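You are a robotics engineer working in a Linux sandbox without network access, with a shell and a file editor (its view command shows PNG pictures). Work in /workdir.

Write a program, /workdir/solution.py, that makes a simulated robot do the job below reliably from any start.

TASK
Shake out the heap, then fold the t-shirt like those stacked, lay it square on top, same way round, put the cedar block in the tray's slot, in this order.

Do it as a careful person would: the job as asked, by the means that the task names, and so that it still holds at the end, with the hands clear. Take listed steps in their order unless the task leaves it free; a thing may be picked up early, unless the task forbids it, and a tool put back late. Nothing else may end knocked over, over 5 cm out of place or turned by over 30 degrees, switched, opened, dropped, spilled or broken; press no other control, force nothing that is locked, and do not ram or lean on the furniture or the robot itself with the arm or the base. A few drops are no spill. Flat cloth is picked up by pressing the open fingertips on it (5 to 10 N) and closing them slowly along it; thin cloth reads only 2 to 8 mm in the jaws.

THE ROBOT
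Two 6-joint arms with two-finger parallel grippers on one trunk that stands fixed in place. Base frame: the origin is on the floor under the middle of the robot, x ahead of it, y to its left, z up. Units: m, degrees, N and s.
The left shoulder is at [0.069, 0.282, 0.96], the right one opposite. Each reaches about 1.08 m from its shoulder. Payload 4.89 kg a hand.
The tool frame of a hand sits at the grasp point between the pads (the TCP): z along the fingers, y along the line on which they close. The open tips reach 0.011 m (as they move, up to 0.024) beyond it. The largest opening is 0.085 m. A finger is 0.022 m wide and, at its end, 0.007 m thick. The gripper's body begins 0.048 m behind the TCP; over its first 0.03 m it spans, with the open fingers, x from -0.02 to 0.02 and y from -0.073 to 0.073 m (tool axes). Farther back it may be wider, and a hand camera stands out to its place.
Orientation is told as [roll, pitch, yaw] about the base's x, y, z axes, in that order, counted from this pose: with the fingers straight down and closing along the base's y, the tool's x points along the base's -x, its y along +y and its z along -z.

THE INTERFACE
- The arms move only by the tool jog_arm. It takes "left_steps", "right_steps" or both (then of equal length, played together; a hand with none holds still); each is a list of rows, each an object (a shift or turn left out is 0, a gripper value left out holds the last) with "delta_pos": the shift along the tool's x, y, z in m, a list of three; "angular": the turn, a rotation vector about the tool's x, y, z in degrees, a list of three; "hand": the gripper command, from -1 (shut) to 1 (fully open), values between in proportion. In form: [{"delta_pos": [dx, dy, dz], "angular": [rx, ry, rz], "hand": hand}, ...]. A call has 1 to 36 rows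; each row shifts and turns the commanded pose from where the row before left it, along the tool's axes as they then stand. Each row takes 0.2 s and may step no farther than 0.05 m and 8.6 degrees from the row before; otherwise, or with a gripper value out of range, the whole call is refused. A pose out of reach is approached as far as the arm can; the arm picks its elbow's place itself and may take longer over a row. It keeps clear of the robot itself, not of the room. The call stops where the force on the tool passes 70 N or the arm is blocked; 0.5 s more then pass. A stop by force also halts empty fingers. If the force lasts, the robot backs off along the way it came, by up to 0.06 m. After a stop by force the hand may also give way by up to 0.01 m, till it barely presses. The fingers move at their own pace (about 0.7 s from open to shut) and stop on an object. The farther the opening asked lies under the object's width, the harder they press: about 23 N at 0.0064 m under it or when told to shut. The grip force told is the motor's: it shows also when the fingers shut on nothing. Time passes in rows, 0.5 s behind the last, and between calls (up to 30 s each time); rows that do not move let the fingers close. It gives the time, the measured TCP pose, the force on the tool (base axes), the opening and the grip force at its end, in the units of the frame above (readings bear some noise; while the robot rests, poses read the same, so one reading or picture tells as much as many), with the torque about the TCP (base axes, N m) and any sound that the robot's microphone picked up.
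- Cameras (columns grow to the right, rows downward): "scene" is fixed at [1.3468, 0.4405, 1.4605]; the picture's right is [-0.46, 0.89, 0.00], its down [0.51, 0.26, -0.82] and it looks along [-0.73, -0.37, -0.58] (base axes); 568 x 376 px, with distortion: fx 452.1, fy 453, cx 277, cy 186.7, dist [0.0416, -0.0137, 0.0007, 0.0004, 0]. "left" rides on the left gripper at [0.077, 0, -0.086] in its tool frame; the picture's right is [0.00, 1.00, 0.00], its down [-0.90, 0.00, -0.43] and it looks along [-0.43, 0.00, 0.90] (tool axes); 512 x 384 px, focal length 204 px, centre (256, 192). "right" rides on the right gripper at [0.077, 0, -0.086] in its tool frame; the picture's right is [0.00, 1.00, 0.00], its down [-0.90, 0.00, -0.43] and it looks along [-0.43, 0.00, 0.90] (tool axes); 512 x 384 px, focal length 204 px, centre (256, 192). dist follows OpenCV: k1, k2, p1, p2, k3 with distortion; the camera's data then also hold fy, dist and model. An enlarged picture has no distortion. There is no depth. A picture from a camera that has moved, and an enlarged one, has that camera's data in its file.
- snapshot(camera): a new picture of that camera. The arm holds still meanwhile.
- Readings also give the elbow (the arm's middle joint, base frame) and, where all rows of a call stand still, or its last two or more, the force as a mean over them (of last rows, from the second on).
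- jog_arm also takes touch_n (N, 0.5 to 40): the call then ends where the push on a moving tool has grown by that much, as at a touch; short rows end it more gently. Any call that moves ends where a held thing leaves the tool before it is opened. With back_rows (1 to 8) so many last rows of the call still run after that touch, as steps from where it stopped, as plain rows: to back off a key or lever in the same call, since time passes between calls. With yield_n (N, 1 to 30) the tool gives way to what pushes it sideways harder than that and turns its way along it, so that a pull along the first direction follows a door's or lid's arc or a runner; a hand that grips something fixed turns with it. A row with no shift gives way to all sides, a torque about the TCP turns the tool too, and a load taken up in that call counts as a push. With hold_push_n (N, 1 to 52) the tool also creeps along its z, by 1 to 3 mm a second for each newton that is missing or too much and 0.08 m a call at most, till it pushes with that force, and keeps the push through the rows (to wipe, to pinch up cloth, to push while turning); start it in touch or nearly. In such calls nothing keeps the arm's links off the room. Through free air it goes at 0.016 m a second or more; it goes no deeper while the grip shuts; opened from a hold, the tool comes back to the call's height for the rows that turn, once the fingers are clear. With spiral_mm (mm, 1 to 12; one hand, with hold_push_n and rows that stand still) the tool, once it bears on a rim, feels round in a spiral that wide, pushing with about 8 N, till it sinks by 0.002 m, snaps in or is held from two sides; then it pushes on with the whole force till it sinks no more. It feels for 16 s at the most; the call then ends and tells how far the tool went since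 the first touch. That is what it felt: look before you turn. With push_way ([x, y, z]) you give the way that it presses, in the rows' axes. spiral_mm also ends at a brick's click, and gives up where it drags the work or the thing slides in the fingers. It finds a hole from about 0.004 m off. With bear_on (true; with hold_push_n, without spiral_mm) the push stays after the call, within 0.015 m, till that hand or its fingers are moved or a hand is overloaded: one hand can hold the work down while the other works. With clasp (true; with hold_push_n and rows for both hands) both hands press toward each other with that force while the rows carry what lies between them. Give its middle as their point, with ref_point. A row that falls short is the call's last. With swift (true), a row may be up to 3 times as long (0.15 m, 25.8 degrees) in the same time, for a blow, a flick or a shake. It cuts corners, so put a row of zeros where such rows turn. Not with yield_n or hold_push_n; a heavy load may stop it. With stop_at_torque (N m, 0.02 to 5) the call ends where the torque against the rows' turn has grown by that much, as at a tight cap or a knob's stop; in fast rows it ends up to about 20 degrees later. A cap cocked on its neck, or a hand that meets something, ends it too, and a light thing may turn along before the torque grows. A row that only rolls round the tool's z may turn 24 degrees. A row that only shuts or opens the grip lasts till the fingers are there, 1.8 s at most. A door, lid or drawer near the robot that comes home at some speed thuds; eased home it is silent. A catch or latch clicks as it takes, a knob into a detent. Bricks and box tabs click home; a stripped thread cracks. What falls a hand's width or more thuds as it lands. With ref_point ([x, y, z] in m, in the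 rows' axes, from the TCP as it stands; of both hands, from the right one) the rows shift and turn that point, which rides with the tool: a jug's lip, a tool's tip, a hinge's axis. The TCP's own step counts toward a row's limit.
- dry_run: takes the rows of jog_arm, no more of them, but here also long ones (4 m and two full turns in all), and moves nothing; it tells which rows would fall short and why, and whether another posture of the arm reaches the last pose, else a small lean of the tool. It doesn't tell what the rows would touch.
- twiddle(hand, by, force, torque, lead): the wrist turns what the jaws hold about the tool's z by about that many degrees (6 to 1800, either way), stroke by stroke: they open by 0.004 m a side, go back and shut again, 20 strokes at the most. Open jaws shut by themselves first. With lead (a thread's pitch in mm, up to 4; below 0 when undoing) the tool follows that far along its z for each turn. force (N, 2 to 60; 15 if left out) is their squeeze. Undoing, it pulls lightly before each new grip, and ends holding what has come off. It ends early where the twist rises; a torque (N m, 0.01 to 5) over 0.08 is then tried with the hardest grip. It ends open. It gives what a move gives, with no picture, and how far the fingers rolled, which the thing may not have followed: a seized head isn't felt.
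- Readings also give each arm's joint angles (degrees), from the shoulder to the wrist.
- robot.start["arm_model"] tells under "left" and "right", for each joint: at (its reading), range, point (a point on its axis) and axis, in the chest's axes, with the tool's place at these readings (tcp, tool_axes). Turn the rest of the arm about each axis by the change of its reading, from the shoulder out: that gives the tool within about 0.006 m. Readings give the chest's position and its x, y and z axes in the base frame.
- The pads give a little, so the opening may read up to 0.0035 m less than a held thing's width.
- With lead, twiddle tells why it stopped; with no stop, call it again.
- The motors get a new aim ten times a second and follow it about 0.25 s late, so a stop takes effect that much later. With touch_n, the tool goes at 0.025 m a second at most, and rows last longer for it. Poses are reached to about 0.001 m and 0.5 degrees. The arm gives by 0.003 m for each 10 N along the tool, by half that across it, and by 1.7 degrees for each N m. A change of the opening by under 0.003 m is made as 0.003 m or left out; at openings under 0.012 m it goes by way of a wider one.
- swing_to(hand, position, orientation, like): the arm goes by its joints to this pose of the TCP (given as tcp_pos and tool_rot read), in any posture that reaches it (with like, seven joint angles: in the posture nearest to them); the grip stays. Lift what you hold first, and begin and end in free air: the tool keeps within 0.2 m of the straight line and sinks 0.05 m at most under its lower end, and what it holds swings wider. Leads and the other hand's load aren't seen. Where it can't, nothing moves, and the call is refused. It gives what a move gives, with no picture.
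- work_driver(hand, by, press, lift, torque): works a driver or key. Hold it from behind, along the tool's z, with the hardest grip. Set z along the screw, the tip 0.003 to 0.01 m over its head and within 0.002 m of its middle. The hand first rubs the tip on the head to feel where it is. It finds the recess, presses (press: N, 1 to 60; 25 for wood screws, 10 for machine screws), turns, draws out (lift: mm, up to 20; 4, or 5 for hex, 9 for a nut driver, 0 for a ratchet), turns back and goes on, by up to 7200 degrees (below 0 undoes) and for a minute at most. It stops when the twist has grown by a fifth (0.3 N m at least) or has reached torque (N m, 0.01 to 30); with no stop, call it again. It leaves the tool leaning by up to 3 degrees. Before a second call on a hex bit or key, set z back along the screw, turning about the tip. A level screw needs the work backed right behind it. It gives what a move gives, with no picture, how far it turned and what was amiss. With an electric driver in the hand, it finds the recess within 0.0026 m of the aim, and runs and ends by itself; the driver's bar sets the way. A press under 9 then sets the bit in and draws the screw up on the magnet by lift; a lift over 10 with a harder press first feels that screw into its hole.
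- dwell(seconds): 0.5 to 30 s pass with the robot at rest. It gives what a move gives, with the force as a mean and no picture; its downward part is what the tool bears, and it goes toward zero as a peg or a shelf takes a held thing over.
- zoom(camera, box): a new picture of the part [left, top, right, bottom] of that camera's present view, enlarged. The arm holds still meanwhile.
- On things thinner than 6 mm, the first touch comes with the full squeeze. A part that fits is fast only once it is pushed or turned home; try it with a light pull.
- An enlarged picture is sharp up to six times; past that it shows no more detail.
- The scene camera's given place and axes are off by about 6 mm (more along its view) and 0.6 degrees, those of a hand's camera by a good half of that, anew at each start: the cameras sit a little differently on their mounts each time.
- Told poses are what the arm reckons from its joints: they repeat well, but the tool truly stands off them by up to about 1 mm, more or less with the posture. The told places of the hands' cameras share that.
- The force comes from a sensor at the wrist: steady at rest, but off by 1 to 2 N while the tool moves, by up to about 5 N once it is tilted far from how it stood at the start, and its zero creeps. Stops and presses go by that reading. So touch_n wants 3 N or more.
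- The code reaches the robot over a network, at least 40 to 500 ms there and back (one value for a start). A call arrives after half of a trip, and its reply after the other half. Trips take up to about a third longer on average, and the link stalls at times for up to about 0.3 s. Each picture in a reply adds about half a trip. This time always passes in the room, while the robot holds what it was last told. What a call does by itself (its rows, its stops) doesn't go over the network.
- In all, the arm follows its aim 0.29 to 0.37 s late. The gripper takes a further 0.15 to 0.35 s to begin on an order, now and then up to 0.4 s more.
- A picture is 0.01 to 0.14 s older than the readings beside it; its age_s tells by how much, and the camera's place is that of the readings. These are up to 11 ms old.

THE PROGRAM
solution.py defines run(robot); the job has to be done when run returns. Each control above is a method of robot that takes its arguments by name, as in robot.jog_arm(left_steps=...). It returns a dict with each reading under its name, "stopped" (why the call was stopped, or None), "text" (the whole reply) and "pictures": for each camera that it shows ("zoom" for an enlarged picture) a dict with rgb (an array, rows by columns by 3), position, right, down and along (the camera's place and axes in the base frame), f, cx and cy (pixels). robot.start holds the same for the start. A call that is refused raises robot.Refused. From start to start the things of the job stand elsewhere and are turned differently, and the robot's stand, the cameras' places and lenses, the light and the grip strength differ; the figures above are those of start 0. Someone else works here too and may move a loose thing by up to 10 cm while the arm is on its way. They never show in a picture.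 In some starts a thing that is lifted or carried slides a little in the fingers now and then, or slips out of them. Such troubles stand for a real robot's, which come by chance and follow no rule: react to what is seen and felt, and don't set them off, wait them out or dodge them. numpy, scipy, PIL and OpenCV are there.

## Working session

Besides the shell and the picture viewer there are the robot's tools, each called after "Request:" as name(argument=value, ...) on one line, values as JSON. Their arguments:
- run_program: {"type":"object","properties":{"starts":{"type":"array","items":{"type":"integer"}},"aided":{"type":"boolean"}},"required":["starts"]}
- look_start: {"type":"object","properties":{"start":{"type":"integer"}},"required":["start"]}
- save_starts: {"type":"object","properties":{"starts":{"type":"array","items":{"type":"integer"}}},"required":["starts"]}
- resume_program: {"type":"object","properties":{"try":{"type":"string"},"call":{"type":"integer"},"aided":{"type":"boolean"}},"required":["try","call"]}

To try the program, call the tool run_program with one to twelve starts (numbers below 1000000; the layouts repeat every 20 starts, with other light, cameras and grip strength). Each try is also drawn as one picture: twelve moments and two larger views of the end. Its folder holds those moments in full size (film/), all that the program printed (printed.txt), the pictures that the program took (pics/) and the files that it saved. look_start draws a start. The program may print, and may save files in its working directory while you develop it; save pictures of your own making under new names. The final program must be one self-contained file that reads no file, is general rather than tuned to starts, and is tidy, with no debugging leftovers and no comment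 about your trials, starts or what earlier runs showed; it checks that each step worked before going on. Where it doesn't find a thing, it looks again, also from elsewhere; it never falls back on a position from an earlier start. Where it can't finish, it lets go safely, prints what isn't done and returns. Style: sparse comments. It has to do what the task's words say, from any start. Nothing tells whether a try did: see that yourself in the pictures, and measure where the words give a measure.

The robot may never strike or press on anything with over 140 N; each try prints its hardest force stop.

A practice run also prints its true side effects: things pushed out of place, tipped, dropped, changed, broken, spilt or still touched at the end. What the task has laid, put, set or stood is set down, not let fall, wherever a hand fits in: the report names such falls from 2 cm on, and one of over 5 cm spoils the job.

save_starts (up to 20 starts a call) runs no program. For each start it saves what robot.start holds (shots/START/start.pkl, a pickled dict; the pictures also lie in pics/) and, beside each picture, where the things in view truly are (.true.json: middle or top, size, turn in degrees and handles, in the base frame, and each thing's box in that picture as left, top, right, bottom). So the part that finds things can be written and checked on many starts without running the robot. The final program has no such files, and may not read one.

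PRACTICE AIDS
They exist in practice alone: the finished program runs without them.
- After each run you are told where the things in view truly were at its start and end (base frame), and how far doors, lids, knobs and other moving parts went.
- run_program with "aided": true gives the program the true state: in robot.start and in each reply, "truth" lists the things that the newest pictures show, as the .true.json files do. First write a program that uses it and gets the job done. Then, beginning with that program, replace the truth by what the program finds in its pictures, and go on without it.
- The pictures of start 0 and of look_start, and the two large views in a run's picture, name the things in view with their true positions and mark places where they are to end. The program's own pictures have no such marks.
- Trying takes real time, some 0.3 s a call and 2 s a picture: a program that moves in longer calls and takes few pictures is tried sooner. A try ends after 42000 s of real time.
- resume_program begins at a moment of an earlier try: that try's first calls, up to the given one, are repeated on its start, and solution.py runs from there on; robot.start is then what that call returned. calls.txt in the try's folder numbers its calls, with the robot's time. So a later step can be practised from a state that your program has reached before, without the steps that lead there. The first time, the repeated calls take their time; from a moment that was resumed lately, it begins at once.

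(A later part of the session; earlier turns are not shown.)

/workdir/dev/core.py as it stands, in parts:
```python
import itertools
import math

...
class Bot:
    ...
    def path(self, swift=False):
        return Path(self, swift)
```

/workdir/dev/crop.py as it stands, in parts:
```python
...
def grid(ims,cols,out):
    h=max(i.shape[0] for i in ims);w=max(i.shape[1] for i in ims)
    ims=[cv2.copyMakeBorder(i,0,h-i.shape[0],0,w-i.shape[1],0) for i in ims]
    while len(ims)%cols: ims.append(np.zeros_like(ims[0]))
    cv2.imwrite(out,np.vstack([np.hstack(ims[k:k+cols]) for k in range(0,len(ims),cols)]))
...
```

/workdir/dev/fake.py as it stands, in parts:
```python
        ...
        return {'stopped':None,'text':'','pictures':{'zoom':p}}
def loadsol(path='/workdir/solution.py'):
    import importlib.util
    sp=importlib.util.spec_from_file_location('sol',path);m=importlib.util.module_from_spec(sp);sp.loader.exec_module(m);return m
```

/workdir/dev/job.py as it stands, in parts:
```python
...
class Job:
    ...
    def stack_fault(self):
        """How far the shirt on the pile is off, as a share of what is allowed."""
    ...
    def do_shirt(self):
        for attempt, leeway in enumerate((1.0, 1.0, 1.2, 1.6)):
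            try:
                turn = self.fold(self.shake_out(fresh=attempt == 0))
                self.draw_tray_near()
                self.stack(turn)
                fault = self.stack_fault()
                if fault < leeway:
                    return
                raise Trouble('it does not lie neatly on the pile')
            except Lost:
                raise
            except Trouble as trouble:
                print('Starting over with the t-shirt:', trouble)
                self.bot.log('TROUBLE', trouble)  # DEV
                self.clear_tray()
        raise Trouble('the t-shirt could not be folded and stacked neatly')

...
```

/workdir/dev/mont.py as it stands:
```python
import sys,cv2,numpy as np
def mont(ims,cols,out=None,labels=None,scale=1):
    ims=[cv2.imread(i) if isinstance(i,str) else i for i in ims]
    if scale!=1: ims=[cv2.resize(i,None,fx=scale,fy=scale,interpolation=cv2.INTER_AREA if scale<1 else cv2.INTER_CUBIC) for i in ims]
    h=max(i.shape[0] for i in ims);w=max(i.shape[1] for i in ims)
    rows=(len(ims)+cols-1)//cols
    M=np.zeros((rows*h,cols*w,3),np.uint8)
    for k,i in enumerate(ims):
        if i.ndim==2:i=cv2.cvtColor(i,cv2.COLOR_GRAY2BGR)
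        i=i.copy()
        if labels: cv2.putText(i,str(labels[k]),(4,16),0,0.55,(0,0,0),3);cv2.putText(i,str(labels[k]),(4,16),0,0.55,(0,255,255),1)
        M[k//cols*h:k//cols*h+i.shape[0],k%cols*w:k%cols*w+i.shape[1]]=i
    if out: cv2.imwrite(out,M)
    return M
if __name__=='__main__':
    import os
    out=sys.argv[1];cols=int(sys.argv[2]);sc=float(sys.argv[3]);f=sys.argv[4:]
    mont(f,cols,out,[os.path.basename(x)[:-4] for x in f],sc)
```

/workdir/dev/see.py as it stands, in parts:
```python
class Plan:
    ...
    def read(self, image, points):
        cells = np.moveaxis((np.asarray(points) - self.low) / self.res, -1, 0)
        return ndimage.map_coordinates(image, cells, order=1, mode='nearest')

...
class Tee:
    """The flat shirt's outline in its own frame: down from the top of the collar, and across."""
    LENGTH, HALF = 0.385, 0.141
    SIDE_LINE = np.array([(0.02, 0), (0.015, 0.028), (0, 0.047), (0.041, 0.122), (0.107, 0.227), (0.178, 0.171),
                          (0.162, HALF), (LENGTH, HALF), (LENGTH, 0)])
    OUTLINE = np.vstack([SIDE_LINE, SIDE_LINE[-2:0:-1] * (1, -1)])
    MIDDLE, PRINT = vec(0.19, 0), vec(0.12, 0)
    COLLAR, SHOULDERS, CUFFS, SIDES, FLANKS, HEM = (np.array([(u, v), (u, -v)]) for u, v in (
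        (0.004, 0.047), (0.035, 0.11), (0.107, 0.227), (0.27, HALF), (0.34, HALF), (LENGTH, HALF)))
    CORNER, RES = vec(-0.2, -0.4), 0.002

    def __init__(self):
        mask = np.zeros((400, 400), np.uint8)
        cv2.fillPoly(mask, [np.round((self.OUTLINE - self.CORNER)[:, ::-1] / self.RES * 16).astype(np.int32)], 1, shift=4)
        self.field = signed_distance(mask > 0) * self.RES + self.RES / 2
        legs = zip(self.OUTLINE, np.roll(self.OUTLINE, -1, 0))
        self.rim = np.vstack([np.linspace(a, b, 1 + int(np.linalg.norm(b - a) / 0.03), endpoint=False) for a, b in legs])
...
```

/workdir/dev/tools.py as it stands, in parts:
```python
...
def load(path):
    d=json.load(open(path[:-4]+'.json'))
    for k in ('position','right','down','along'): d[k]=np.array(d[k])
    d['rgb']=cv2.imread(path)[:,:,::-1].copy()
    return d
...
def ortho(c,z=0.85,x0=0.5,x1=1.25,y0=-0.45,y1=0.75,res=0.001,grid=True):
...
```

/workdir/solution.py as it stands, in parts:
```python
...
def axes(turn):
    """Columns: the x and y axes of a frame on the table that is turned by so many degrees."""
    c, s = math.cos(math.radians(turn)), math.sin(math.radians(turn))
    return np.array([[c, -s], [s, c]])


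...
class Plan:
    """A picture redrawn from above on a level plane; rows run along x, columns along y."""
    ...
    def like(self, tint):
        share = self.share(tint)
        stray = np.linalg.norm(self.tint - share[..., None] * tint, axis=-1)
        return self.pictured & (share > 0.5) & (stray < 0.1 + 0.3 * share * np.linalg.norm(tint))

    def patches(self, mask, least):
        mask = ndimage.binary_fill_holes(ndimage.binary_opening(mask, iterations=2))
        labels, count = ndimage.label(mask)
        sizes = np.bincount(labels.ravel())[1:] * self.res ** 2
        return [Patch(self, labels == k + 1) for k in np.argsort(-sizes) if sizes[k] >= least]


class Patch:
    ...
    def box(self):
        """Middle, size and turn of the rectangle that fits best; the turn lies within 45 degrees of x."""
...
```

```bash
cd /workdir/dev && cp job.py job_022.py && cp see.py see_022.py && cp core.py core_022.py
cat > final.sh <<'EOF'
#!/bin/sh
cd /workdir/dev
cat core.py see.py job.py | grep -v '# DEV$' > ../solution.py
python3 - <<'PY'
import re
p='/workdir/solution.py'
s=open(p).read()
def sub(a,b):
    global s
    assert s.count(a)==1,a
    s=s.replace(a,b)
sub("""    COLLAR, SHOULDERS, CUFFS, SIDES, FLANKS, HEM = (np.array([(u, v), (u, -v)]) for u, v in (
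        (0.004, 0.047), (0.035, 0.11), (0.107, 0.227), (0.27, HALF), (0.34, HALF), (LENGTH, HALF)))""",
"""    COLLAR, SHOULDERS, SIDES, FLANKS, HEM = (np.array([(u, v), (u, -v)]) for u, v in (
        (0.004, 0.047), (0.035, 0.11), (0.27, HALF), (0.34, HALF), (LENGTH, HALF)))""")
sub("""                fault = self.stack_fault()
                if fault < leeway:""","""                if self.stack_fault() < leeway:""")
sub("import itertools\n", '"""Shake out a t-shirt, fold it, lay it on the pile and put the cedar block in the tray\'s slot."""\nimport itertools\n')
open(p,'w').write(s)
PY
cd /workdir && python3 -m py_compile solution.py && rm -rf __pycache__
EOF
chmod +x final.sh && ./final.sh && cd /workdir && wc -l solution.py && grep -nE '\.log\(|\.snap\(|\.zoom\(|DEV|Dev|open\(|pickle|truth|CUFFS' solution.py; (python3 -m pyflakes solution.py 2>&1 | head); python3 - <<'EOF'
import ast,re
s=open('/workdir/solution.py').read()
t=ast.parse(s)
names=[n.name for n in ast.walk(t) if isinstance(n,(ast.FunctionDef,ast.ClassDef))]
for n in names:
    if len(re.findall(r'\b'+n+r'\b',s))<2 and not n.startswith('__'): print('unused',n)
for n in set(re.findall(r'\b[A-Z_]{3,}\b',s)):
    if len(re.findall(r'\b'+n+r'\b',s))<2: print('const once',n)
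for a in set(re.findall(r'self\.(\w+)',s)):
    if len(re.findall(r'\b'+a+r'\b',s))<2: print('attr once',a)
print(max(len(l) for l in s.splitlines()))
EOF
grep -n '#' solution.py
```

```text
1286 solution.py
272:        logs = np.log(levels + 4)
python3.13: No module named pyflakes
const once TCP
const once RETR_EXTERNAL
const once BORDER_REPLICATE
const once INTER_LINEAR
const once CHAIN_APPROX_NONE
142
279:        # In glaring light the table's red runs over, and then its green; such levels are only lower bounds.
612:    # Looking
713:    # Taking hold of cloth
802:    # Shaking out
967:    # Folding
1066:    # Stacking
1162:        # Seen from aside, what hangs down the pile seems to stick out.
1201:    # The block
```

Request:
run_program(starts=[2000,2001,2002,2003,2004,2005,2006,2007,2008,2009,2010,2011], aided=false)

```text
start 2000: the program ran to its end; ended at 268 s after 134 calls; force stops 0; side effects: none; picture: runs/023_start2000/film.png
truly, at the start (base frame, m): yellow t-shirt middle [0.821, 0.065, 0.887], its own corners (two of the hem, then the upper outer ends) [[0.888, 0.097, 0.854], [0.819, 0.099, 0.852], [0.757, 0.137, 0.855], [0.856, -0.025, 0.855]], the middle of its top edge [0.758, 0.02, 0.859], 18% lying open; cedar block middle [0.726, -0.266, 0.86], turned -108.0 degrees; tray's slot top [0.772, 0.398, 0.858], turned -94.0 degrees; folded green t-shirt middle [0.782, 0.549, 0.909], turned -93.0 degrees; wooden tray middle [0.779, 0.507, 0.859], turned -94.0 degrees; folded white t-shirt middle [0.784, 0.554, 0.888], turned -92.0 degrees; folded blue t-shirt middle [0.778, 0.548, 0.868], turned -95.0 degrees
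truly, at the end (base frame, m): yellow t-shirt middle [0.763, 0.544, 0.934], its own corners (two of the hem, then the upper outer ends) [[0.861, 0.585, 0.923], [0.859, 0.516, 0.929], [0.774, 0.547, 0.924], [0.767, 0.563, 0.931]], the middle of its top edge [0.862, 0.528, 0.929], 27% lying open; cedar block middle [0.769, 0.399, 0.868], turned -93.0 degrees; tray's slot top [0.774, 0.399, 0.858], turned -93.0 degrees; eyelet press lever middle [1.045, -0.23, 1.149], turned to -0.0 degrees (shut 0.0, open 50.0)
truly, parts that move: eyelet press lever turns from 0 (shut) to 50 (open) degrees: -0 at the start, -0 to -0 on the way, -0 at the end; work table second drawer slides from 0 (shut) to 296 (open) mm: 0 at the start, 0 to 0 on the way, 0 at the end; work table third drawer slides from 0 (shut) to 296 (open) mm: 0 at the start, 0 to 0 on the way, 0 at the end; eyelet press ram slides from 0 (shut) to 22 (open) mm: -0 at the start, -0 to -0 on the way, -0 at the end; label printer power switch turns from -7 (shut) to 7 (open) degrees: -7 at the start, -7 to -7 on the way, -7 at the end; label printer lid turns from 0 (shut) to 100 (open) degrees: -0 at the start, -0 to -0 on the way, -0 at the end; heat press heat dial turns from 0 (shut) to 180 (open) degrees: 0 at the start, 0 to 0 on the way, 0 at the end
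Done: the t-shirt is on the pile and the cedar block in the slot.

start 2001: the program ran to its end; ended at 246 s after 130 calls; force stops 0; side effects: none; picture: runs/023_start2001/film.png
truly, at the start (base frame, m): yellow t-shirt middle [0.819, 0.076, 0.887], its own corners (two of the hem, then the upper outer ends) [[0.752, 0.043, 0.854], [0.821, 0.041, 0.852], [0.883, 0.003, 0.855], [0.784, 0.165, 0.855]], the middle of its top edge [0.882, 0.12, 0.859], 18% lying open; cedar block middle [0.704, -0.244, 0.86], turned -66.0 degrees; tray's slot top [0.773, 0.376, 0.858], turned -83.0 degrees; folded green t-shirt middle [0.754, 0.526, 0.909], turned -83.0 degrees; wooden tray middle [0.759, 0.484, 0.859], turned -83.0 degrees; folded white t-shirt middle [0.754, 0.534, 0.888], turned -82.0 degrees; folded blue t-shirt middle [0.75, 0.527, 0.868], turned -84.0 degrees
truly, at the end (base frame, m): yellow t-shirt middle [0.746, 0.52, 0.933], its own corners (two of the hem, then the upper outer ends) [[0.836, 0.596, 0.928], [0.83, 0.498, 0.936], [0.753, 0.461, 0.93], [0.773, 0.501, 0.948]], the middle of its top edge [0.845, 0.534, 0.924], 27% lying open; cedar block middle [0.772, 0.378, 0.868], turned -84.0 degrees; tray's slot top [0.774, 0.376, 0.858], turned -84.0 degrees; eyelet press lever middle [1.045, -0.23, 1.149], turned to -0.0 degrees (shut 0.0, open 50.0)
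truly, parts that move: eyelet press lever turns from 0 (shut) to 50 (open) degrees: -0 at the start, -0 to -0 on the way, -0 at the end; work table second drawer slides from 0 (shut) to 296 (open) mm: 0 at the start, 0 to 0 on the way, 0 at the end; work table third drawer slides from 0 (shut) to 296 (open) mm: 0 at the start, 0 to 0 on the way, 0 at the end; eyelet press ram slides from 0 (shut) to 22 (open) mm: -0 at the start, -0 to -0 on the way, -0 at the end; label printer power switch turns from -7 (shut) to 7 (open) degrees: -7 at the start, -7 to -7 on the way, -7 at the end; label printer lid turns from 0 (shut) to 100 (open) degrees: -0 at the start, -0 to -0 on the way, -0 at the end; heat press heat dial turns from 0 (shut) to 180 (open) degrees: 0 at the start, 0 to 0 on the way, 0 at the end
Done: the t-shirt is on the pile and the cedar block in the slot.

start 2002: the program ran to its end; ended at 370 s after 161 calls; force stops 0; side effects: none; picture: runs/023_start2002/film.png
truly, at the start (base frame, m): yellow t-shirt middle [0.821, 0.065, 0.887], its own corners (two of the hem, then the upper outer ends) [[0.888, 0.097, 0.854], [0.819, 0.099, 0.852], [0.757, 0.137, 0.855], [0.856, -0.025, 0.855]], the middle of its top edge [0.758, 0.02, 0.859], 18% lying open; cedar block middle [0.709, -0.27, 0.86], turned -120.0 degrees; tray's slot top [0.768, 0.395, 0.858], turned -92.0 degrees
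truly, at the end (base frame, m): yellow t-shirt middle [0.753, 0.544, 0.935], its own corners (two of the hem, then the upper outer ends) [[0.836, 0.573, 0.932], [0.829, 0.52, 0.927], [0.7, 0.49, 0.927], [0.754, 0.563, 0.927]], the middle of its top edge [0.858, 0.545, 0.921], 28% lying open; cedar block middle [0.76, 0.392, 0.868], turned -92.0 degrees; tray's slot top [0.771, 0.393, 0.858], turned -92.0 degrees; eyelet press lever middle [1.045, -0.23, 1.149], turned to -0.0 degrees (shut 0.0, open 50.0)
truly, parts that move: eyelet press lever turns from 0 (shut) to 50 (open) degrees: -0 at the start, -0 to -0 on the way, -0 at the end; work table second drawer slides from 0 (shut) to 296 (open) mm: 0 at the start, 0 to 0 on the way, 0 at the end; work table third drawer slides from 0 (shut) to 296 (open) mm: 0 at the start, 0 to 0 on the way, 0 at the end; eyelet press ram slides from 0 (shut) to 22 (open) mm: -0 at the start, -0 to -0 on the way, -0 at the end; label printer power switch turns from -7 (shut) to 7 (open) degrees: -7 at the start, -7 to -7 on the way, -7 at the end; label printer lid turns from 0 (shut) to 100 (open) degrees: -0 at the start, -0 to -0 on the way, -0 at the end; heat press heat dial turns from 0 (shut) to 180 (open) degrees: 0 at the start, 0 to 0 on the way, 0 at the end
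Spreading the t-shirt again: the left hand has lost the cloth
Done: the t-shirt is on the pile and the cedar block in the slot.

start 2003: the program ran to its end; ended at 258 s after 128 calls; force stops 0; side effects: none; picture: runs/023_start2003/film.png
truly, at the start (base frame, m): yellow t-shirt middle [0.821, 0.065, 0.887], its own corners (two of the hem, then the upper outer ends) [[0.888, 0.097, 0.854], [0.819, 0.099, 0.852], [0.757, 0.137, 0.855], [0.856, -0.025, 0.855]], the middle of its top edge [0.758, 0.02, 0.859], 18% lying open; cedar block middle [0.72, -0.248, 0.86], turned -103.0 degrees; tray's slot top [0.742, 0.384, 0.858], turned -98.0 degrees
truly, at the end (base frame, m): yellow t-shirt middle [0.745, 0.535, 0.933], its own corners (two of the hem, then the upper outer ends) [[0.851, 0.585, 0.927], [0.819, 0.483, 0.936], [0.759, 0.515, 0.927], [0.783, 0.532, 0.924]], the middle of its top edge [0.845, 0.528, 0.922], 29% lying open; cedar block middle [0.737, 0.385, 0.868], turned -98.0 degrees; tray's slot top [0.74, 0.384, 0.858], turned -97.0 degrees; eyelet press lever middle [1.045, -0.23, 1.149], turned to -0.0 degrees (shut 0.0, open 50.0)
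truly, parts that move: eyelet press lever turns from 0 (shut) to 50 (open) degrees: -0 at the start, -0 to -0 on the way, -0 at the end; work table second drawer slides from 0 (shut) to 296 (open) mm: 0 at the start, 0 to 0 on the way, 0 at the end; work table third drawer slides from 0 (shut) to 296 (open) mm: 0 at the start, 0 to 0 on the way, 0 at the end; eyelet press ram slides from 0 (shut) to 22 (open) mm: -0 at the start, -0 to -0 on the way, -0 at the end; label printer power switch turns from -7 (shut) to 7 (open) degrees: -7 at the start, -7 to -7 on the way, -7 at the end; label printer lid turns from 0 (shut) to 100 (open) degrees: -0 at the start, -0 to -0 on the way, -0 at the end; heat press heat dial turns from 0 (shut) to 180 (open) degrees: 0 at the start, 0 to 0 on the way, 0 at the end
Done: the t-shirt is on the pile and the cedar block in the slot.

start 2004: the program ran to its end; ended at 279 s after 132 calls; force stops 0; side effects: none; picture: runs/023_start2004/film.png
truly, at the start (base frame, m): yellow t-shirt middle [0.821, 0.065, 0.887], its own corners (two of the hem, then the upper outer ends) [[0.888, 0.097, 0.854], [0.819, 0.099, 0.852], [0.757, 0.137, 0.855], [0.856, -0.025, 0.855]], the middle of its top edge [0.758, 0.02, 0.859], 18% lying open; cedar block middle [0.721, -0.262, 0.86], turned -61.0 degrees; tray's slot top [0.752, 0.392, 0.858], turned -92.0 degrees; folded green t-shirt middle [0.758, 0.543, 0.909], turned -92.0 degrees; wooden tray middle [0.756, 0.501, 0.859], turned -92.0 degrees; folded white t-shirt middle [0.76, 0.548, 0.888], turned -91.0 degrees; folded blue t-shirt middle [0.754, 0.542, 0.868], turned -93.0 degrees
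truly, at the end (base frame, m): yellow t-shirt middle [0.744, 0.54, 0.932], its own corners (two of the hem, then the upper outer ends) [[0.837, 0.585, 0.928], [0.826, 0.492, 0.927], [0.771, 0.548, 0.924], [0.77, 0.522, 0.928]], the middle of its top edge [0.85, 0.54, 0.921], 29% lying open; cedar block middle [0.749, 0.391, 0.868], turned -92.0 degrees; tray's slot top [0.751, 0.391, 0.858], turned -92.0 degrees; eyelet press lever middle [1.045, -0.23, 1.149], turned to -0.0 degrees (shut 0.0, open 50.0)
truly, parts that move: eyelet press lever turns from 0 (shut) to 50 (open) degrees: -0 at the start, -0 to -0 on the way, -0 at the end; work table second drawer slides from 0 (shut) to 296 (open) mm: 0 at the start, 0 to 0 on the way, 0 at the end; work table third drawer slides from 0 (shut) to 296 (open) mm: 0 at the start, 0 to 0 on the way, 0 at the end; eyelet press ram slides from 0 (shut) to 22 (open) mm: -0 at the start, -0 to -0 on the way, -0 at the end; label printer power switch turns from -7 (shut) to 7 (open) degrees: -7 at the start, -7 to -7 on the way, -7 at the end; label printer lid turns from 0 (shut) to 100 (open) degrees: -0 at the start, -0 to -0 on the way, -0 at the end; heat press heat dial turns from 0 (shut) to 180 (open) degrees: 0 at the start, 0 to 0 on the way, 0 at the end
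Done: the t-shirt is on the pile and the cedar block in the slot.

start 2005: the program ran to its end; ended at 264 s after 130 calls; force stops 0; side effects: none; picture: runs/023_start2005/film.png
truly, at the start (base frame, m): yellow t-shirt middle [0.821, 0.065, 0.887], its own corners (two of the hem, then the upper outer ends) [[0.888, 0.097, 0.854], [0.819, 0.099, 0.852], [0.757, 0.137, 0.855], [0.856, -0.025, 0.855]], the middle of its top edge [0.758, 0.02, 0.859], 18% lying open; cedar block middle [0.703, -0.238, 0.86], turned -89.0 degrees; tray's slot top [0.752, 0.385, 0.858], turned -87.0 degrees; folded green t-shirt middle [0.743, 0.536, 0.909], turned -86.0 degrees; folded white t-shirt middle [0.744, 0.544, 0.888], turned -85.0 degrees; wooden tray middle [0.745, 0.494, 0.859], turned -87.0 degrees; folded blue t-shirt middle [0.739, 0.535, 0.868], turned -88.0 degrees
truly, at the end (base frame, m): yellow t-shirt middle [0.719, 0.541, 0.934], its own corners (two of the hem, then the upper outer ends) [[0.82, 0.591, 0.928], [0.822, 0.507, 0.928], [0.752, 0.537, 0.934], [0.738, 0.532, 0.937]], the middle of its top edge [0.818, 0.549, 0.928], 26% lying open; cedar block middle [0.747, 0.393, 0.868], turned -86.0 degrees; tray's slot top [0.753, 0.393, 0.858], turned -86.0 degrees; eyelet press lever middle [1.045, -0.23, 1.149], turned to -0.0 degrees (shut 0.0, open 50.0)
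truly, parts that move: eyelet press lever turns from 0 (shut) to 50 (open) degrees: -0 at the start, -0 to -0 on the way, -0 at the end; work table second drawer slides from 0 (shut) to 296 (open) mm: 0 at the start, 0 to 0 on the way, 0 at the end; work table third drawer slides from 0 (shut) to 296 (open) mm: 0 at the start, 0 to 0 on the way, 0 at the end; eyelet press ram slides from 0 (shut) to 22 (open) mm: -0 at the start, -0 to -0 on the way, -0 at the end; label printer power switch turns from -7 (shut) to 7 (open) degrees: -7 at the start, -7 to -7 on the way, -7 at the end; label printer lid turns from 0 (shut) to 100 (open) degrees: -0 at the start, -0 to -0 on the way, -0 at the end; heat press heat dial turns from 0 (shut) to 180 (open) degrees: 0 at the start, 0 to 0 on the way, 0 at the end
Done: the t-shirt is on the pile and the cedar block in the slot.

start 2006: the program ran to its end; ended at 260 s after 130 calls; force stops 0; side effects: none; picture: runs/023_start2006/film.png
truly, at the start (base frame, m): yellow t-shirt middle [0.821, 0.065, 0.887], its own corners (two of the hem, then the upper outer ends) [[0.888, 0.097, 0.854], [0.819, 0.099, 0.852], [0.757, 0.137, 0.855], [0.856, -0.025, 0.855]], the middle of its top edge [0.758, 0.02, 0.859], 18% lying open; cedar block middle [0.737, -0.242, 0.86], turned -62.0 degrees; tray's slot top [0.793, 0.362, 0.858], turned -80.0 degrees
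truly, at the end (base frame, m): yellow t-shirt middle [0.758, 0.508, 0.933], its own corners (two of the hem, then the upper outer ends) [[0.829, 0.557, 0.936], [0.832, 0.505, 0.932], [0.786, 0.53, 0.928], [0.82, 0.544, 0.937]], the middle of its top edge [0.867, 0.5, 0.917], 30% lying open; cedar block middle [0.791, 0.364, 0.868], turned -78.0 degrees; tray's slot top [0.791, 0.362, 0.858], turned -79.0 degrees; eyelet press lever middle [1.045, -0.23, 1.149], turned to -0.0 degrees (shut 0.0, open 50.0)
truly, parts that move: eyelet press lever turns from 0 (shut) to 50 (open) degrees: -0 at the start, -0 to -0 on the way, -0 at the end; work table second drawer slides from 0 (shut) to 296 (open) mm: 0 at the start, 0 to 0 on the way, 0 at the end; work table third drawer slides from 0 (shut) to 296 (open) mm: 0 at the start, 0 to 0 on the way, 0 at the end; eyelet press ram slides from 0 (shut) to 22 (open) mm: -0 at the start, -0 to -0 on the way, -0 at the end; label printer power switch turns from -7 (shut) to 7 (open) degrees: -7 at the start, -7 to -7 on the way, -7 at the end; label printer lid turns from 0 (shut) to 100 (open) degrees: -0 at the start, -0 to -0 on the way, -0 at the end; heat press heat dial turns from 0 (shut) to 180 (open) degrees: 0 at the start, 0 to 0 on the way, 0 at the end
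Done: the t-shirt is on the pile and the cedar block in the slot.

start 2007: the program ran to its end; ended at 313 s after 139 calls; force stops 0; side effects: none; picture: runs/023_start2007/film.png
truly, at the start (base frame, m): yellow t-shirt middle [0.819, 0.076, 0.887], its own corners (two of the hem, then the upper outer ends) [[0.752, 0.043, 0.854], [0.821, 0.041, 0.852], [0.883, 0.003, 0.855], [0.784, 0.165, 0.855]], the middle of its top edge [0.882, 0.12, 0.859], 18% lying open; cedar block middle [0.713, -0.248, 0.86], turned -107.0 degrees; tray's slot top [0.767, 0.395, 0.858], turned -92.0 degrees; folded green t-shirt middle [0.773, 0.546, 0.909], turned -92.0 degrees; wooden tray middle [0.771, 0.504, 0.859], turned -92.0 degrees; folded white t-shirt middle [0.774, 0.551, 0.888], turned -91.0 degrees; folded blue t-shirt middle [0.768, 0.545, 0.868], turned -93.0 degrees
truly, at the end (base frame, m): yellow t-shirt middle [0.758, 0.545, 0.934], its own corners (two of the hem, then the upper outer ends) [[0.846, 0.575, 0.929], [0.843, 0.479, 0.93], [0.747, 0.511, 0.927], [0.778, 0.582, 0.928]], the middle of its top edge [0.856, 0.54, 0.925], 28% lying open; cedar block middle [0.764, 0.394, 0.868], turned -94.0 degrees; tray's slot top [0.766, 0.392, 0.858], turned -93.0 degrees; eyelet press lever middle [1.045, -0.23, 1.149], turned to -0.0 degrees (shut 0.0, open 50.0)
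truly, parts that move: eyelet press lever turns from 0 (shut) to 50 (open) degrees: -0 at the start, -0 to -0 on the way, -0 at the end; work table second drawer slides from 0 (shut) to 296 (open) mm: 0 at the start, 0 to 0 on the way, 0 at the end; work table third drawer slides from 0 (shut) to 296 (open) mm: 0 at the start, 0 to 0 on the way, 0 at the end; eyelet press ram slides from 0 (shut) to 22 (open) mm: -0 at the start, -0 to -0 on the way, -0 at the end; label printer power switch turns from -7 (shut) to 7 (open) degrees: -7 at the start, -7 to -7 on the way, -7 at the end; heat press heat dial turns from 0 (shut) to 180 (open) degrees: 0 at the start, 0 to 0 on the way, 0 at the end; label printer lid turns from 0 (shut) to 100 (open) degrees: -0 at the start, -0 to -0 on the way, -0 at the end
Done: the t-shirt is on the pile and the cedar block in the slot.

start 2008: the program ran to its end; ended at 254 s after 128 calls; force stops 0; side effects: none; picture: runs/023_start2008/film.png
truly, at the start (base frame, m): yellow t-shirt middle [0.819, 0.076, 0.887], its own corners (two of the hem, then the upper outer ends) [[0.752, 0.043, 0.854], [0.821, 0.041, 0.852], [0.883, 0.003, 0.855], [0.784, 0.165, 0.855]], the middle of its top edge [0.882, 0.12, 0.859], 18% lying open; cedar block middle [0.71, -0.234, 0.86], turned -75.0 degrees; tray's slot top [0.758, 0.366, 0.858], turned -96.0 degrees
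truly, at the end (base frame, m): yellow t-shirt middle [0.762, 0.51, 0.932], its own corners (two of the hem, then the upper outer ends) [[0.867, 0.587, 0.925], [0.839, 0.452, 0.926], [0.771, 0.46, 0.928], [0.777, 0.506, 0.924]], the middle of its top edge [0.86, 0.505, 0.922], 28% lying open; cedar block middle [0.756, 0.36, 0.868], turned -96.0 degrees; tray's slot top [0.757, 0.361, 0.858], turned -97.0 degrees; eyelet press lever middle [1.045, -0.23, 1.149], turned to -0.0 degrees (shut 0.0, open 50.0)
truly, parts that move: eyelet press lever turns from 0 (shut) to 50 (open) degrees: -0 at the start, -0 to -0 on the way, -0 at the end; work table second drawer slides from 0 (shut) to 296 (open) mm: 0 at the start, 0 to 0 on the way, 0 at the end; work table third drawer slides from 0 (shut) to 296 (open) mm: 0 at the start, 0 to 0 on the way, 0 at the end; eyelet press ram slides from 0 (shut) to 22 (open) mm: -0 at the start, -0 to -0 on the way, -0 at the end; label printer power switch turns from -7 (shut) to 7 (open) degrees: -7 at the start, -7 to -7 on the way, -7 at the end; label printer lid turns from 0 (shut) to 100 (open) degrees: -0 at the start, -0 to -0 on the way, -0 at the end; heat press heat dial turns from 0 (shut) to 180 (open) degrees: 0 at the start, 0 to 0 on the way, 0 at the end
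Done: the t-shirt is on the pile and the cedar block in the slot.

start 2009: the program ran to its end; ended at 300 s after 137 calls; force stops 0; side effects: none; picture: runs/023_start2009/film.png
truly, at the start (base frame, m): yellow t-shirt middle [0.821, 0.065, 0.887], its own corners (two of the hem, then the upper outer ends) [[0.888, 0.097, 0.854], [0.819, 0.099, 0.852], [0.757, 0.137, 0.855], [0.856, -0.025, 0.855]], the middle of its top edge [0.758, 0.02, 0.859], 18% lying open; cedar block middle [0.706, -0.246, 0.86], turned -94.0 degrees; tray's slot top [0.78, 0.398, 0.858], turned -91.0 degrees
truly, at the end (base frame, m): yellow t-shirt middle [0.767, 0.551, 0.932], its own corners (two of the hem, then the upper outer ends) [[0.864, 0.63, 0.921], [0.846, 0.502, 0.937], [0.803, 0.54, 0.933], [0.78, 0.581, 0.929]], the middle of its top edge [0.872, 0.547, 0.921], 29% lying open; cedar block middle [0.785, 0.399, 0.868], turned -91.0 degrees; tray's slot top [0.779, 0.398, 0.858], turned -91.0 degrees; eyelet press lever middle [1.045, -0.23, 1.149], turned to -0.0 degrees (shut 0.0, open 50.0)
truly, parts that move: eyelet press lever turns from 0 (shut) to 50 (open) degrees: -0 at the start, -0 to -0 on the way, -0 at the end; work table second drawer slides from 0 (shut) to 296 (open) mm: 0 at the start, 0 to 0 on the way, 0 at the end; work table third drawer slides from 0 (shut) to 296 (open) mm: 0 at the start, 0 to 0 on the way, 0 at the end; eyelet press ram slides from 0 (shut) to 22 (open) mm: -0 at the start, -0 to -0 on the way, -0 at the end; label printer power switch turns from -7 (shut) to 7 (open) degrees: -7 at the start, -7 to -7 on the way, -7 at the end; label printer lid turns from 0 (shut) to 100 (open) degrees: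 -0 at the start, -0 to -0 on the way, -0 at the end; heat press heat dial turns from 0 (shut) to 180 (open) degrees: 0 at the start, 0 to 0 on the way, 0 at the end
Gripping again: a hand got no good hold of the cloth
Done: the t-shirt is on the pile and the cedar block in the slot.

start 2010: the program ran to its end; ended at 264 s after 128 calls; force stops 0; side effects: none; picture: runs/023_start2010/film.png
truly, at the start (base frame, m): yellow t-shirt middle [0.819, 0.076, 0.887], its own corners (two of the hem, then the upper outer ends) [[0.752, 0.043, 0.854], [0.821, 0.041, 0.852], [0.883, 0.003, 0.855], [0.784, 0.165, 0.855]], the middle of its top edge [0.882, 0.12, 0.859], 18% lying open; cedar block middle [0.734, -0.266, 0.86], turned -91.0 degrees; tray's slot top [0.74, 0.387, 0.858], turned -94.0 degrees
truly, at the end (base frame, m): yellow t-shirt middle [0.749, 0.544, 0.933], its own corners (two of the hem, then the upper outer ends) [[0.843, 0.602, 0.928], [0.824, 0.528, 0.935], [0.757, 0.498, 0.935], [0.759, 0.522, 0.95]], the middle of its top edge [0.845, 0.537, 0.922], 27% lying open; cedar block middle [0.743, 0.394, 0.868], turned -94.0 degrees; tray's slot top [0.74, 0.393, 0.858], turned -94.0 degrees; eyelet press lever middle [1.045, -0.23, 1.149], turned to -0.0 degrees (shut 0.0, open 50.0)
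truly, parts that move: eyelet press lever turns from 0 (shut) to 50 (open) degrees: -0 at the start, -0 to -0 on the way, -0 at the end; work table third drawer slides from 0 (shut) to 296 (open) mm: 0 at the start, 0 to 0 on the way, 0 at the end; work table second drawer slides from 0 (shut) to 296 (open) mm: 0 at the start, 0 to 0 on the way, 0 at the end; eyelet press ram slides from 0 (shut) to 22 (open) mm: -0 at the start, -0 to -0 on the way, -0 at the end; label printer power switch turns from -7 (shut) to 7 (open) degrees: -7 at the start, -7 to -7 on the way, -7 at the end; label printer lid turns from 0 (shut) to 100 (open) degrees: -0 at the start, -0 to -0 on the way, -0 at the end; heat press heat dial turns from 0 (shut) to 180 (open) degrees: 0 at the start, 0 to 0 on the way, 0 at the end
Done: the t-shirt is on the pile and the cedar block in the slot.

start 2011: the program ran to its end; ended at 244 s after 132 calls; force stops 0; side effects: none; picture: runs/023_start2011/film.png
truly, at the start (base frame, m): yellow t-shirt middle [0.821, 0.065, 0.887], its own corners (two of the hem, then the upper outer ends) [[0.888, 0.097, 0.854], [0.819, 0.099, 0.852], [0.757, 0.137, 0.855], [0.856, -0.025, 0.855]], the middle of its top edge [0.758, 0.02, 0.859], 18% lying open; cedar block middle [0.715, -0.269, 0.86], turned -93.0 degrees; tray's slot top [0.767, 0.356, 0.858], turned -87.0 degrees
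truly, at the end (base frame, m): yellow t-shirt middle [0.761, 0.507, 0.93], its own corners (two of the hem, then the upper outer ends) [[0.846, 0.589, 0.922], [0.855, 0.444, 0.926], [0.786, 0.537, 0.924], [0.796, 0.482, 0.93]], the middle of its top edge [0.861, 0.498, 0.919], 30% lying open; cedar block middle [0.77, 0.355, 0.868], turned -87.0 degrees; tray's slot top [0.767, 0.356, 0.858], turned -87.0 degrees; eyelet press lever middle [1.045, -0.23, 1.149], turned to -0.0 degrees (shut 0.0, open 50.0)
truly, parts that move: eyelet press lever turns from 0 (shut) to 50 (open) degrees: -0 at the start, -0 to -0 on the way, -0 at the end; work table second drawer slides from 0 (shut) to 296 (open) mm: 0 at the start, 0 to 0 on the way, 0 at the end; work table third drawer slides from 0 (shut) to 296 (open) mm: 0 at the start, 0 to 0 on the way, 0 at the end; eyelet press ram slides from 0 (shut) to 22 (open) mm: -0 at the start, -0 to -0 on the way, -0 at the end; label printer power switch turns from -7 (shut) to 7 (open) degrees: -7 at the start, -7 to -7 on the way, -7 at the end; label printer lid turns from 0 (shut) to 100 (open) degrees: -0 at the start, -0 to -0 on the way, -0 at the end; heat press heat dial turns from 0 (shut) to 180 (open) degrees: 0 at the start, 0 to 0 on the way, 0 at the end
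Done: the t-shirt is on the pile and the cedar block in the slot.
```

```bash
cd /workdir && cp solution.py dev/solution_023.py && ls runs/023_start2000 runs/023_start2000/film && ls runs/023_start2000/pics | tail -30 && tail -32 runs/023_start2000/calls.txt | cut -c1-160 && cat dev/v8.py && cat dev/crop.py
```

```text
runs/023_start2000:
calls.txt
film
film.png
pics
printed.txt
solution.py

runs/023_start2000/film:
00_0s.png
01_19s.png
02_42s.png
03_67s.png
04_87s.png
05_106s.png
06_123s.png
07_149s.png
08_178s.png
09_214s.png
10_238s.png
11_268s.png
104_left.json
104_left.png
106_left.json
106_left.png
115_left.json
115_left.png
117_left.json
117_left.png
119_left.json
119_left.png
121_left.json
121_left.png
130_left.json
130_left.png
132_left.json
132_left.png
134_right.json
134_right.png
143_left.json
143_left.png
146_left.json
146_left.png
148_left.json
148_left.png
157_left.json
157_left.png
159_left.json
159_left.png
161_left.json
161_left.png
103 212.1 s jog_arm
104 214.0 s jog_arm
105 214.2 s snapshot
106 216.9 s jog_arm
107 217.1 s snapshot
108 218.5 s jog_arm
109 218.7 s snapshot
110 222.0 s jog_arm
111 224.0 s jog_arm
112 225.6 s jog_arm
113 229.2 s jog_arm
114 231.6 s jog_arm
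115 233.8 s jog_arm
116 235.4 s jog_arm
117 235.6 s snapshot
118 238.2 s jog_arm
119 238.4 s snapshot
120 241.3 s jog_arm
121 241.5 s snapshot
122 245.5 s jog_arm
123 247.3 s jog_arm
124 248.9 s jog_arm
125 252.9 s jog_arm
126 255.1 s jog_arm
127 257.1 s jog_arm
128 259.8 s jog_arm
129 259.9 s snapshot
130 262.6 s jog_arm
131 262.8 s snapshot
132 265.0 s jog_arm
133 265.1 s snapshot
134 267.9 s jog_arm
from crop import *
import sys,re
def num(f): return int(os.path.basename(f).split('_')[0][1:])
ims=[]
for a in sys.argv[1:]:
    r,s=a.split(':'); fs=sorted(g(r,s,''),key=num); ks=[i for i,f in enumerate(fs) if 'stacked' in f]
    if not ks: continue
    k=ks[-1]; l=[l for l in open(f'/workdir/runs/{r}_start{s}/log.txt') if l.startswith('STACKED')][-1]
    m=re.search(r'\(\[(.*?), (.*?)\]',l); P=(float(m.group(1)),float(m.group(2)),0.925)
    im=ortho(load(fs[k-2]),0.93,P[0]-0.135,P[0]+0.135,P[1]-0.135,P[1]+0.135,0.00105,False); cv2.putText(im,s,(4,16),0,0.55,(255,0,0),2)
    ims+=[im,crop(fs[k],P,0.16,290)]
grid(ims,6,'/workdir/dev/a.png')
import sys; sys.path.insert(0,'/workdir/dev')
from tools import *
def crop(path,P,r=0.17,size=400):
    c=load(path); uv=project(c,np.array(P,float)); d=np.linalg.norm(np.array(P)-c['position']); h=r*c['f']/d
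    M=np.array([[size/2/h,0,size/2-uv[0]*size/2/h],[0,size/2/h,size*0.4-uv[1]*size/2/h]])
    im=cv2.warpAffine(c['rgb'][:,:,::-1].copy(),M,(size,int(size*0.8)),flags=cv2.INTER_CUBIC)
    t=path.split('/')[-2][-7:]+' '+os.path.basename(path)[:-4]
    cv2.putText(im,t,(4,14),0,0.45,(0,0,0),3);cv2.putText(im,t,(4,14),0,0.45,(255,255,255),1)
    return im
def grid(ims,cols,out):
    h=max(i.shape[0] for i in ims);w=max(i.shape[1] for i in ims)
    ims=[cv2.copyMakeBorder(i,0,h-i.shape[0],0,w-i.shape[1],0) for i in ims]
    while len(ims)%cols: ims.append(np.zeros_like(ims[0]))
    cv2.imwrite(out,np.vstack([np.hstack(ims[k:k+cols]) for k in range(0,len(ims),cols)]))
def g(r,s,pat): return sorted(glob.glob(f'/workdir/runs/{r}_start{s}/p*{pat}*.png'))
```

View /workdir/runs/023_start2000/film.png

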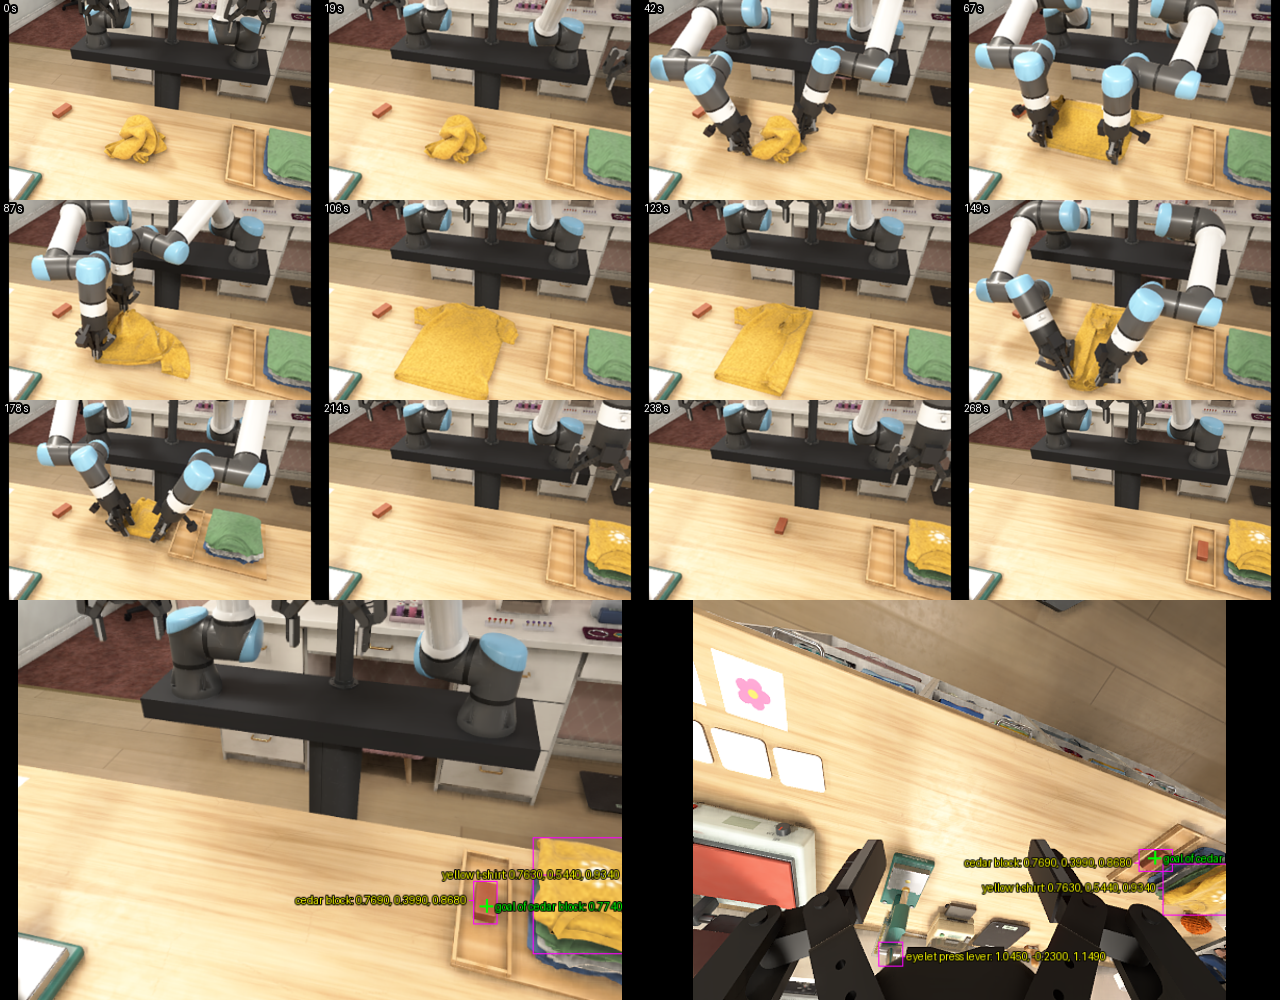

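```bash
cd /workdir/dev && cat runs 2>/dev/null; cat ../runs/023_start2000/pics/161_left.json; echo; grep -n "def load" -A12 tools.py; grep -n "def ortho" -A16 tools.py; python3 - <<'EOF'
import glob,json,os
for f in sorted(glob.glob('/workdir/runs/023_start2000/pics/*.json')):
    c=json.load(open(f)); print(os.path.basename(f), [round(x,2) for x in c['position']])
EOF
```

```text
{"position": [0.7066, 0.4077, 1.1553], "right": [-0.0011, 1.0, -0.0003], "down": [0.9008, 0.0012, 0.4341], "along": [0.4341, 0.0002, -0.9008], "f": 203.6, "cx": 256.0, "cy": 192.0, "age_s": 0.036}
8:def load(path):
9-    d=json.load(open(path[:-4]+'.json'))
10-    for k in ('position','right','down','along'): d[k]=np.array(d[k])
11-    d['rgb']=cv2.imread(path)[:,:,::-1].copy()
12-    return d
13-def project(c,P):
14-    Q=np.asarray(P,float)-c['position']
15-    z=Q@c['along'];x=Q@c['right']/z;y=Q@c['down']/z
16-    if c.get('dist') is not None:
17-        k1,k2,p1,p2,k3=c['dist'];r2=x*x+y*y;g=1+k1*r2+k2*r2**2+k3*r2**3
18-        x,y=x*g+2*p1*x*y+p2*(r2+2*x*x),y*g+p1*(r2+2*y*y)+2*p2*x*y
19-    return np.stack([c['cx']+c['f']*x,c['cy']+c.get('fy',c['f'])*y],-1)
20-def ortho(c,z=0.85,x0=0.5,x1=1.25,y0=-0.45,y1=0.75,res=0.001,grid=True):
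20:def ortho(c,z=0.85,x0=0.5,x1=1.25,y0=-0.45,y1=0.75,res=0.001,grid=True):
21-    X,Y=np.meshgrid(np.arange(x1,x0,-res),np.arange(y1,y0,-res),indexing='ij')
22-    uv=project(c,np.stack([X,Y,np.full_like(X,z)],-1)).astype(np.float32)
23-    im=cv2.remap(c['rgb'],uv[...,0]-0.5,uv[...,1]-0.5,cv2.INTER_LINEAR)[:,:,::-1].copy()
24-    if grid:
25-        for x in np.arange(np.ceil(x0*10)/10,x1,0.1):
26-            v=int(round((x1-x)/res));im[v:v+1,::4]=(255,0,0);cv2.putText(im,'%.1f'%x,(2,v-2),0,0.4,(255,0,0),1)
27-        for y in np.arange(np.ceil(y0*10)/10,y1,0.1):
28-            u=int(round((y1-y)/res));im[::4,u:u+1]=(255,0,0);cv2.putText(im,'%.1f'%y,(u+2,im.shape[0]-4),0,0.4,(255,0,0),1)
29-    return im
30-M=pickle.load(open('/workdir/shots/0/start.pkl','rb'))['arm_model']
31-class Arm:
32-    def __init__(s,h):
33-        m=M[h];k=[0,1,3,4,5,6]
34-        s.at=np.array(m['at'])[k];s.rng=np.array(m['range'])[k];s.pt=np.array(m['point'])[k]+[0,0,0.96];s.ax=np.array(m['axis'])[k]
35-        s.ax/=np.linalg.norm(s.ax,axis=1)[:,None]
36-        s.tcp=np.array(m['tcp'])+[0,0,0.96];s.R=np.array(m['tool_axes']).T
000_left.json [0.46, 0.35, 1.26]
000_right.json [0.46, -0.15, 1.23]
000_scene.json [1.38, 0.26, 1.52]
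002_left.json [0.64, 0.13, 1.33]
003_right.json [0.51, -0.28, 1.25]
009_left.json [0.71, 0.48, 1.24]
016_left.json [0.72, 0.5, 1.24]
018_left.json [0.64, 0.13, 1.33]
019_left.json [0.64, 0.13, 1.33]
031_left.json [0.64, 0.13, 1.33]
032_left.json [0.64, 0.13, 1.33]
041_left.json [0.64, 0.13, 1.33]
054_left.json [0.64, 0.13, 1.33]
055_left.json [0.64, 0.13, 1.33]
056_left.json [0.64, 0.13, 1.33]
065_left.json [0.56, 0.16, 1.22]
067_left.json [0.56, 0.16, 1.22]
070_left.json [0.64, 0.13, 1.33]
078_right.json [0.56, -0.03, 1.21]
080_right.json [0.56, -0.03, 1.21]
082_right.json [0.56, -0.03, 1.21]
085_left.json [0.63, 0.13, 1.33]
086_left.json [0.63, 0.13, 1.33]
093_left.json [0.64, 0.13, 1.33]
094_left.json [0.64, 0.13, 1.33]
096_left.json [0.72, 0.5, 1.24]
104_left.json [0.66, 0.32, 1.24]
106_left.json [0.64, 0.13, 1.33]
115_left.json [0.64, 0.12, 1.33]
117_left.json [0.68, 0.37, 1.23]
119_left.json [0.68, 0.63, 1.24]
121_left.json [0.66, 0.24, 1.23]
130_left.json [0.71, 0.42, 1.24]
132_left.json [0.64, 0.13, 1.33]
134_right.json [0.67, -0.26, 1.16]
143_left.json [0.64, 0.13, 1.33]
146_left.json [0.72, 0.42, 1.23]
148_left.json [0.67, 0.05, 1.16]
157_left.json [0.64, 0.13, 1.33]
159_left.json [0.71, 0.42, 1.24]
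161_left.json [0.71, 0.41, 1.16]
```

```bash
cd /workdir/dev && cat > v9.py <<'EOF'
from crop import *
import sys, importlib.util
sp=importlib.util.spec_from_file_location('s','/workdir/solution.py'); S=importlib.util.module_from_spec(sp); sp.loader.exec_module(S)
def biggest(m):
    m=cv2.morphologyEx(m.astype(np.uint8),cv2.MORPH_OPEN,np.ones((3,3)))
    c=max(cv2.findContours(m,cv2.RETR_EXTERNAL,cv2.CHAIN_APPROX_NONE)[0],key=cv2.contourArea); return c
ims=[];side=[]
for a in sys.argv[1:]:
    r,s=a.split(':'); fs=sorted(glob.glob(f'/workdir/runs/{r}_start{s}/pics/*_left.png')); cs=[load(f) for f in fs]
    ks=[i for i in range(2,len(cs)) if abs(cs[i]['position'][1]-cs[i-1]['position'][1]-0.26)<0.025 and cs[i]['position'][2]<1.27 and cs[i-1]['position'][2]<1.27]
    k=ks[-1]-1
    j=max(i for i in range(k) if cs[i]['position'][2]<1.27 and cs[i]['position'][1]>0.25)
    P=(cs[k]['position'][0]+0.035,cs[k]['position'][1]-0.003)
    lo,hi=(P[0]-0.2,P[1]-0.2),(P[0]+0.2,P[1]+0.2)
    first=S.Plan(cs[1],0.85); near=first.seen&(first.xy[...,0]>0.6)&(first.xy[...,0]<1.0)
    th=first.patches(near&(np.linalg.norm(first.tint,axis=-1)>0.3),0.012); heap=min(th[:3],key=lambda t:abs(t.middle[1])); pile=next(t for t in th if t is not heap)
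    pb=S.Plan(cs[j],0.912); b=pb.patches(pb.like(pile.tint),0.015)[0]
    pa=S.Plan(cs[k],0.932); t=pa.patches(pa.like(heap.tint),0.01)[0]
    mb,sb,tb=b.box(); ma,sa,ta=t.box(); F=S.axes(tb)
    rb=(b.rim-mb)@F; ra=(t.rim-mb)@F; lb,hb=np.percentile(rb,[10,90],axis=0); la,ha=np.percentile(ra,[10,90],axis=0)
    own=(t.rim-ma)@S.axes(ta)
    print(s,'pile',np.round(sb*1000),'shirt',np.round(sa*1000),'edges near/right/far/left mm',np.round(np.r_[la-lb,ha-hb]*1000),'turn',round(ta-tb,1),'stick out',round(1000*(np.abs(own)-sa/2).max()))
    res=0.00105; h=0.14
    im=ortho(cs[k],0.932,mb[0]-h,mb[0]+h,mb[1]-h,mb[1]+h,res,False)
    q=mb+np.array([(lb[0],lb[1]),(lb[0],hb[1]),(hb[0],hb[1]),(hb[0],lb[1])])@F.T
    cv2.polylines(im,[np.int32(np.c_[(mb[1]+h-q[:,1])/res,(mb[0]+h-q[:,0])/res])],True,(255,0,0),1)
    cv2.putText(im,s,(4,16),0,0.55,(255,0,0),2); ims.append(im)
    l=cs[-1]; c=(l['position'][0]+0.05,l['position'][1]+0.07)
    im=ortho(cs[-2],0.89,c[0]-0.17,c[0]+0.17,c[1]-0.17,c[1]+0.17,0.00127,False); ims.append(im)
grid(ims,6,'/workdir/dev/a.png')
EOF
python3 v9.py $(for s in $(seq 2000 2011); do echo 023:$s; done)
```

```text
2000 pile [182. 166.] shirt [190. 172.] edges near/right/far/left mm [-12.  -7.  -4.  -2.] turn 0.5 stick out 5
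2001 pile [180. 163.] shirt [187. 164.] edges near/right/far/left mm [-6. -2. -0.  0.] turn 2.5 stick out 6
2002 pile [188. 171.] shirt [202. 182.] edges near/right/far/left mm [-18.  -8.  -5.   4.] turn -3.0 stick out 8
2003 pile [184. 167.] shirt [190. 182.] edges near/right/far/left mm [-10.  -1.  -3.  14.] turn 3.0 stick out 5
2004 pile [182. 167.] shirt [191. 186.] edges near/right/far/left mm [-6. -8.  3. 12.] turn -1.0 stick out 7
2005 pile [184. 168.] shirt [190. 169.] edges near/right/far/left mm [-17.   4. -11.   6.] turn 4.0 stick out 6
2006 pile [181. 164.] shirt [190. 178.] edges near/right/far/left mm [ -1. -12.   7.   3.] turn -3.0 stick out 9
2007 pile [184. 168.] shirt [190. 173.] edges near/right/far/left mm [-11.   0.  -6.   7.] turn 2.0 stick out 6
2008 pile [181. 166.] shirt [184. 179.] edges near/right/far/left mm [-6. -6. -2.  7.] turn -1.0 stick out 8
2009 pile [188. 172.] shirt [195. 190.] edges near/right/far/left mm [-10.  -3.   0.  12.] turn -2.5 stick out 6
2010 pile [182. 166.] shirt [184. 168.] edges near/right/far/left mm [4. 1. 7. 0.] turn 3.0 stick out 11
2011 pile [184. 169.] shirt [192. 194.] edges near/right/far/left mm [  3. -13.   9.  14.] turn -2.0 stick out 9
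```

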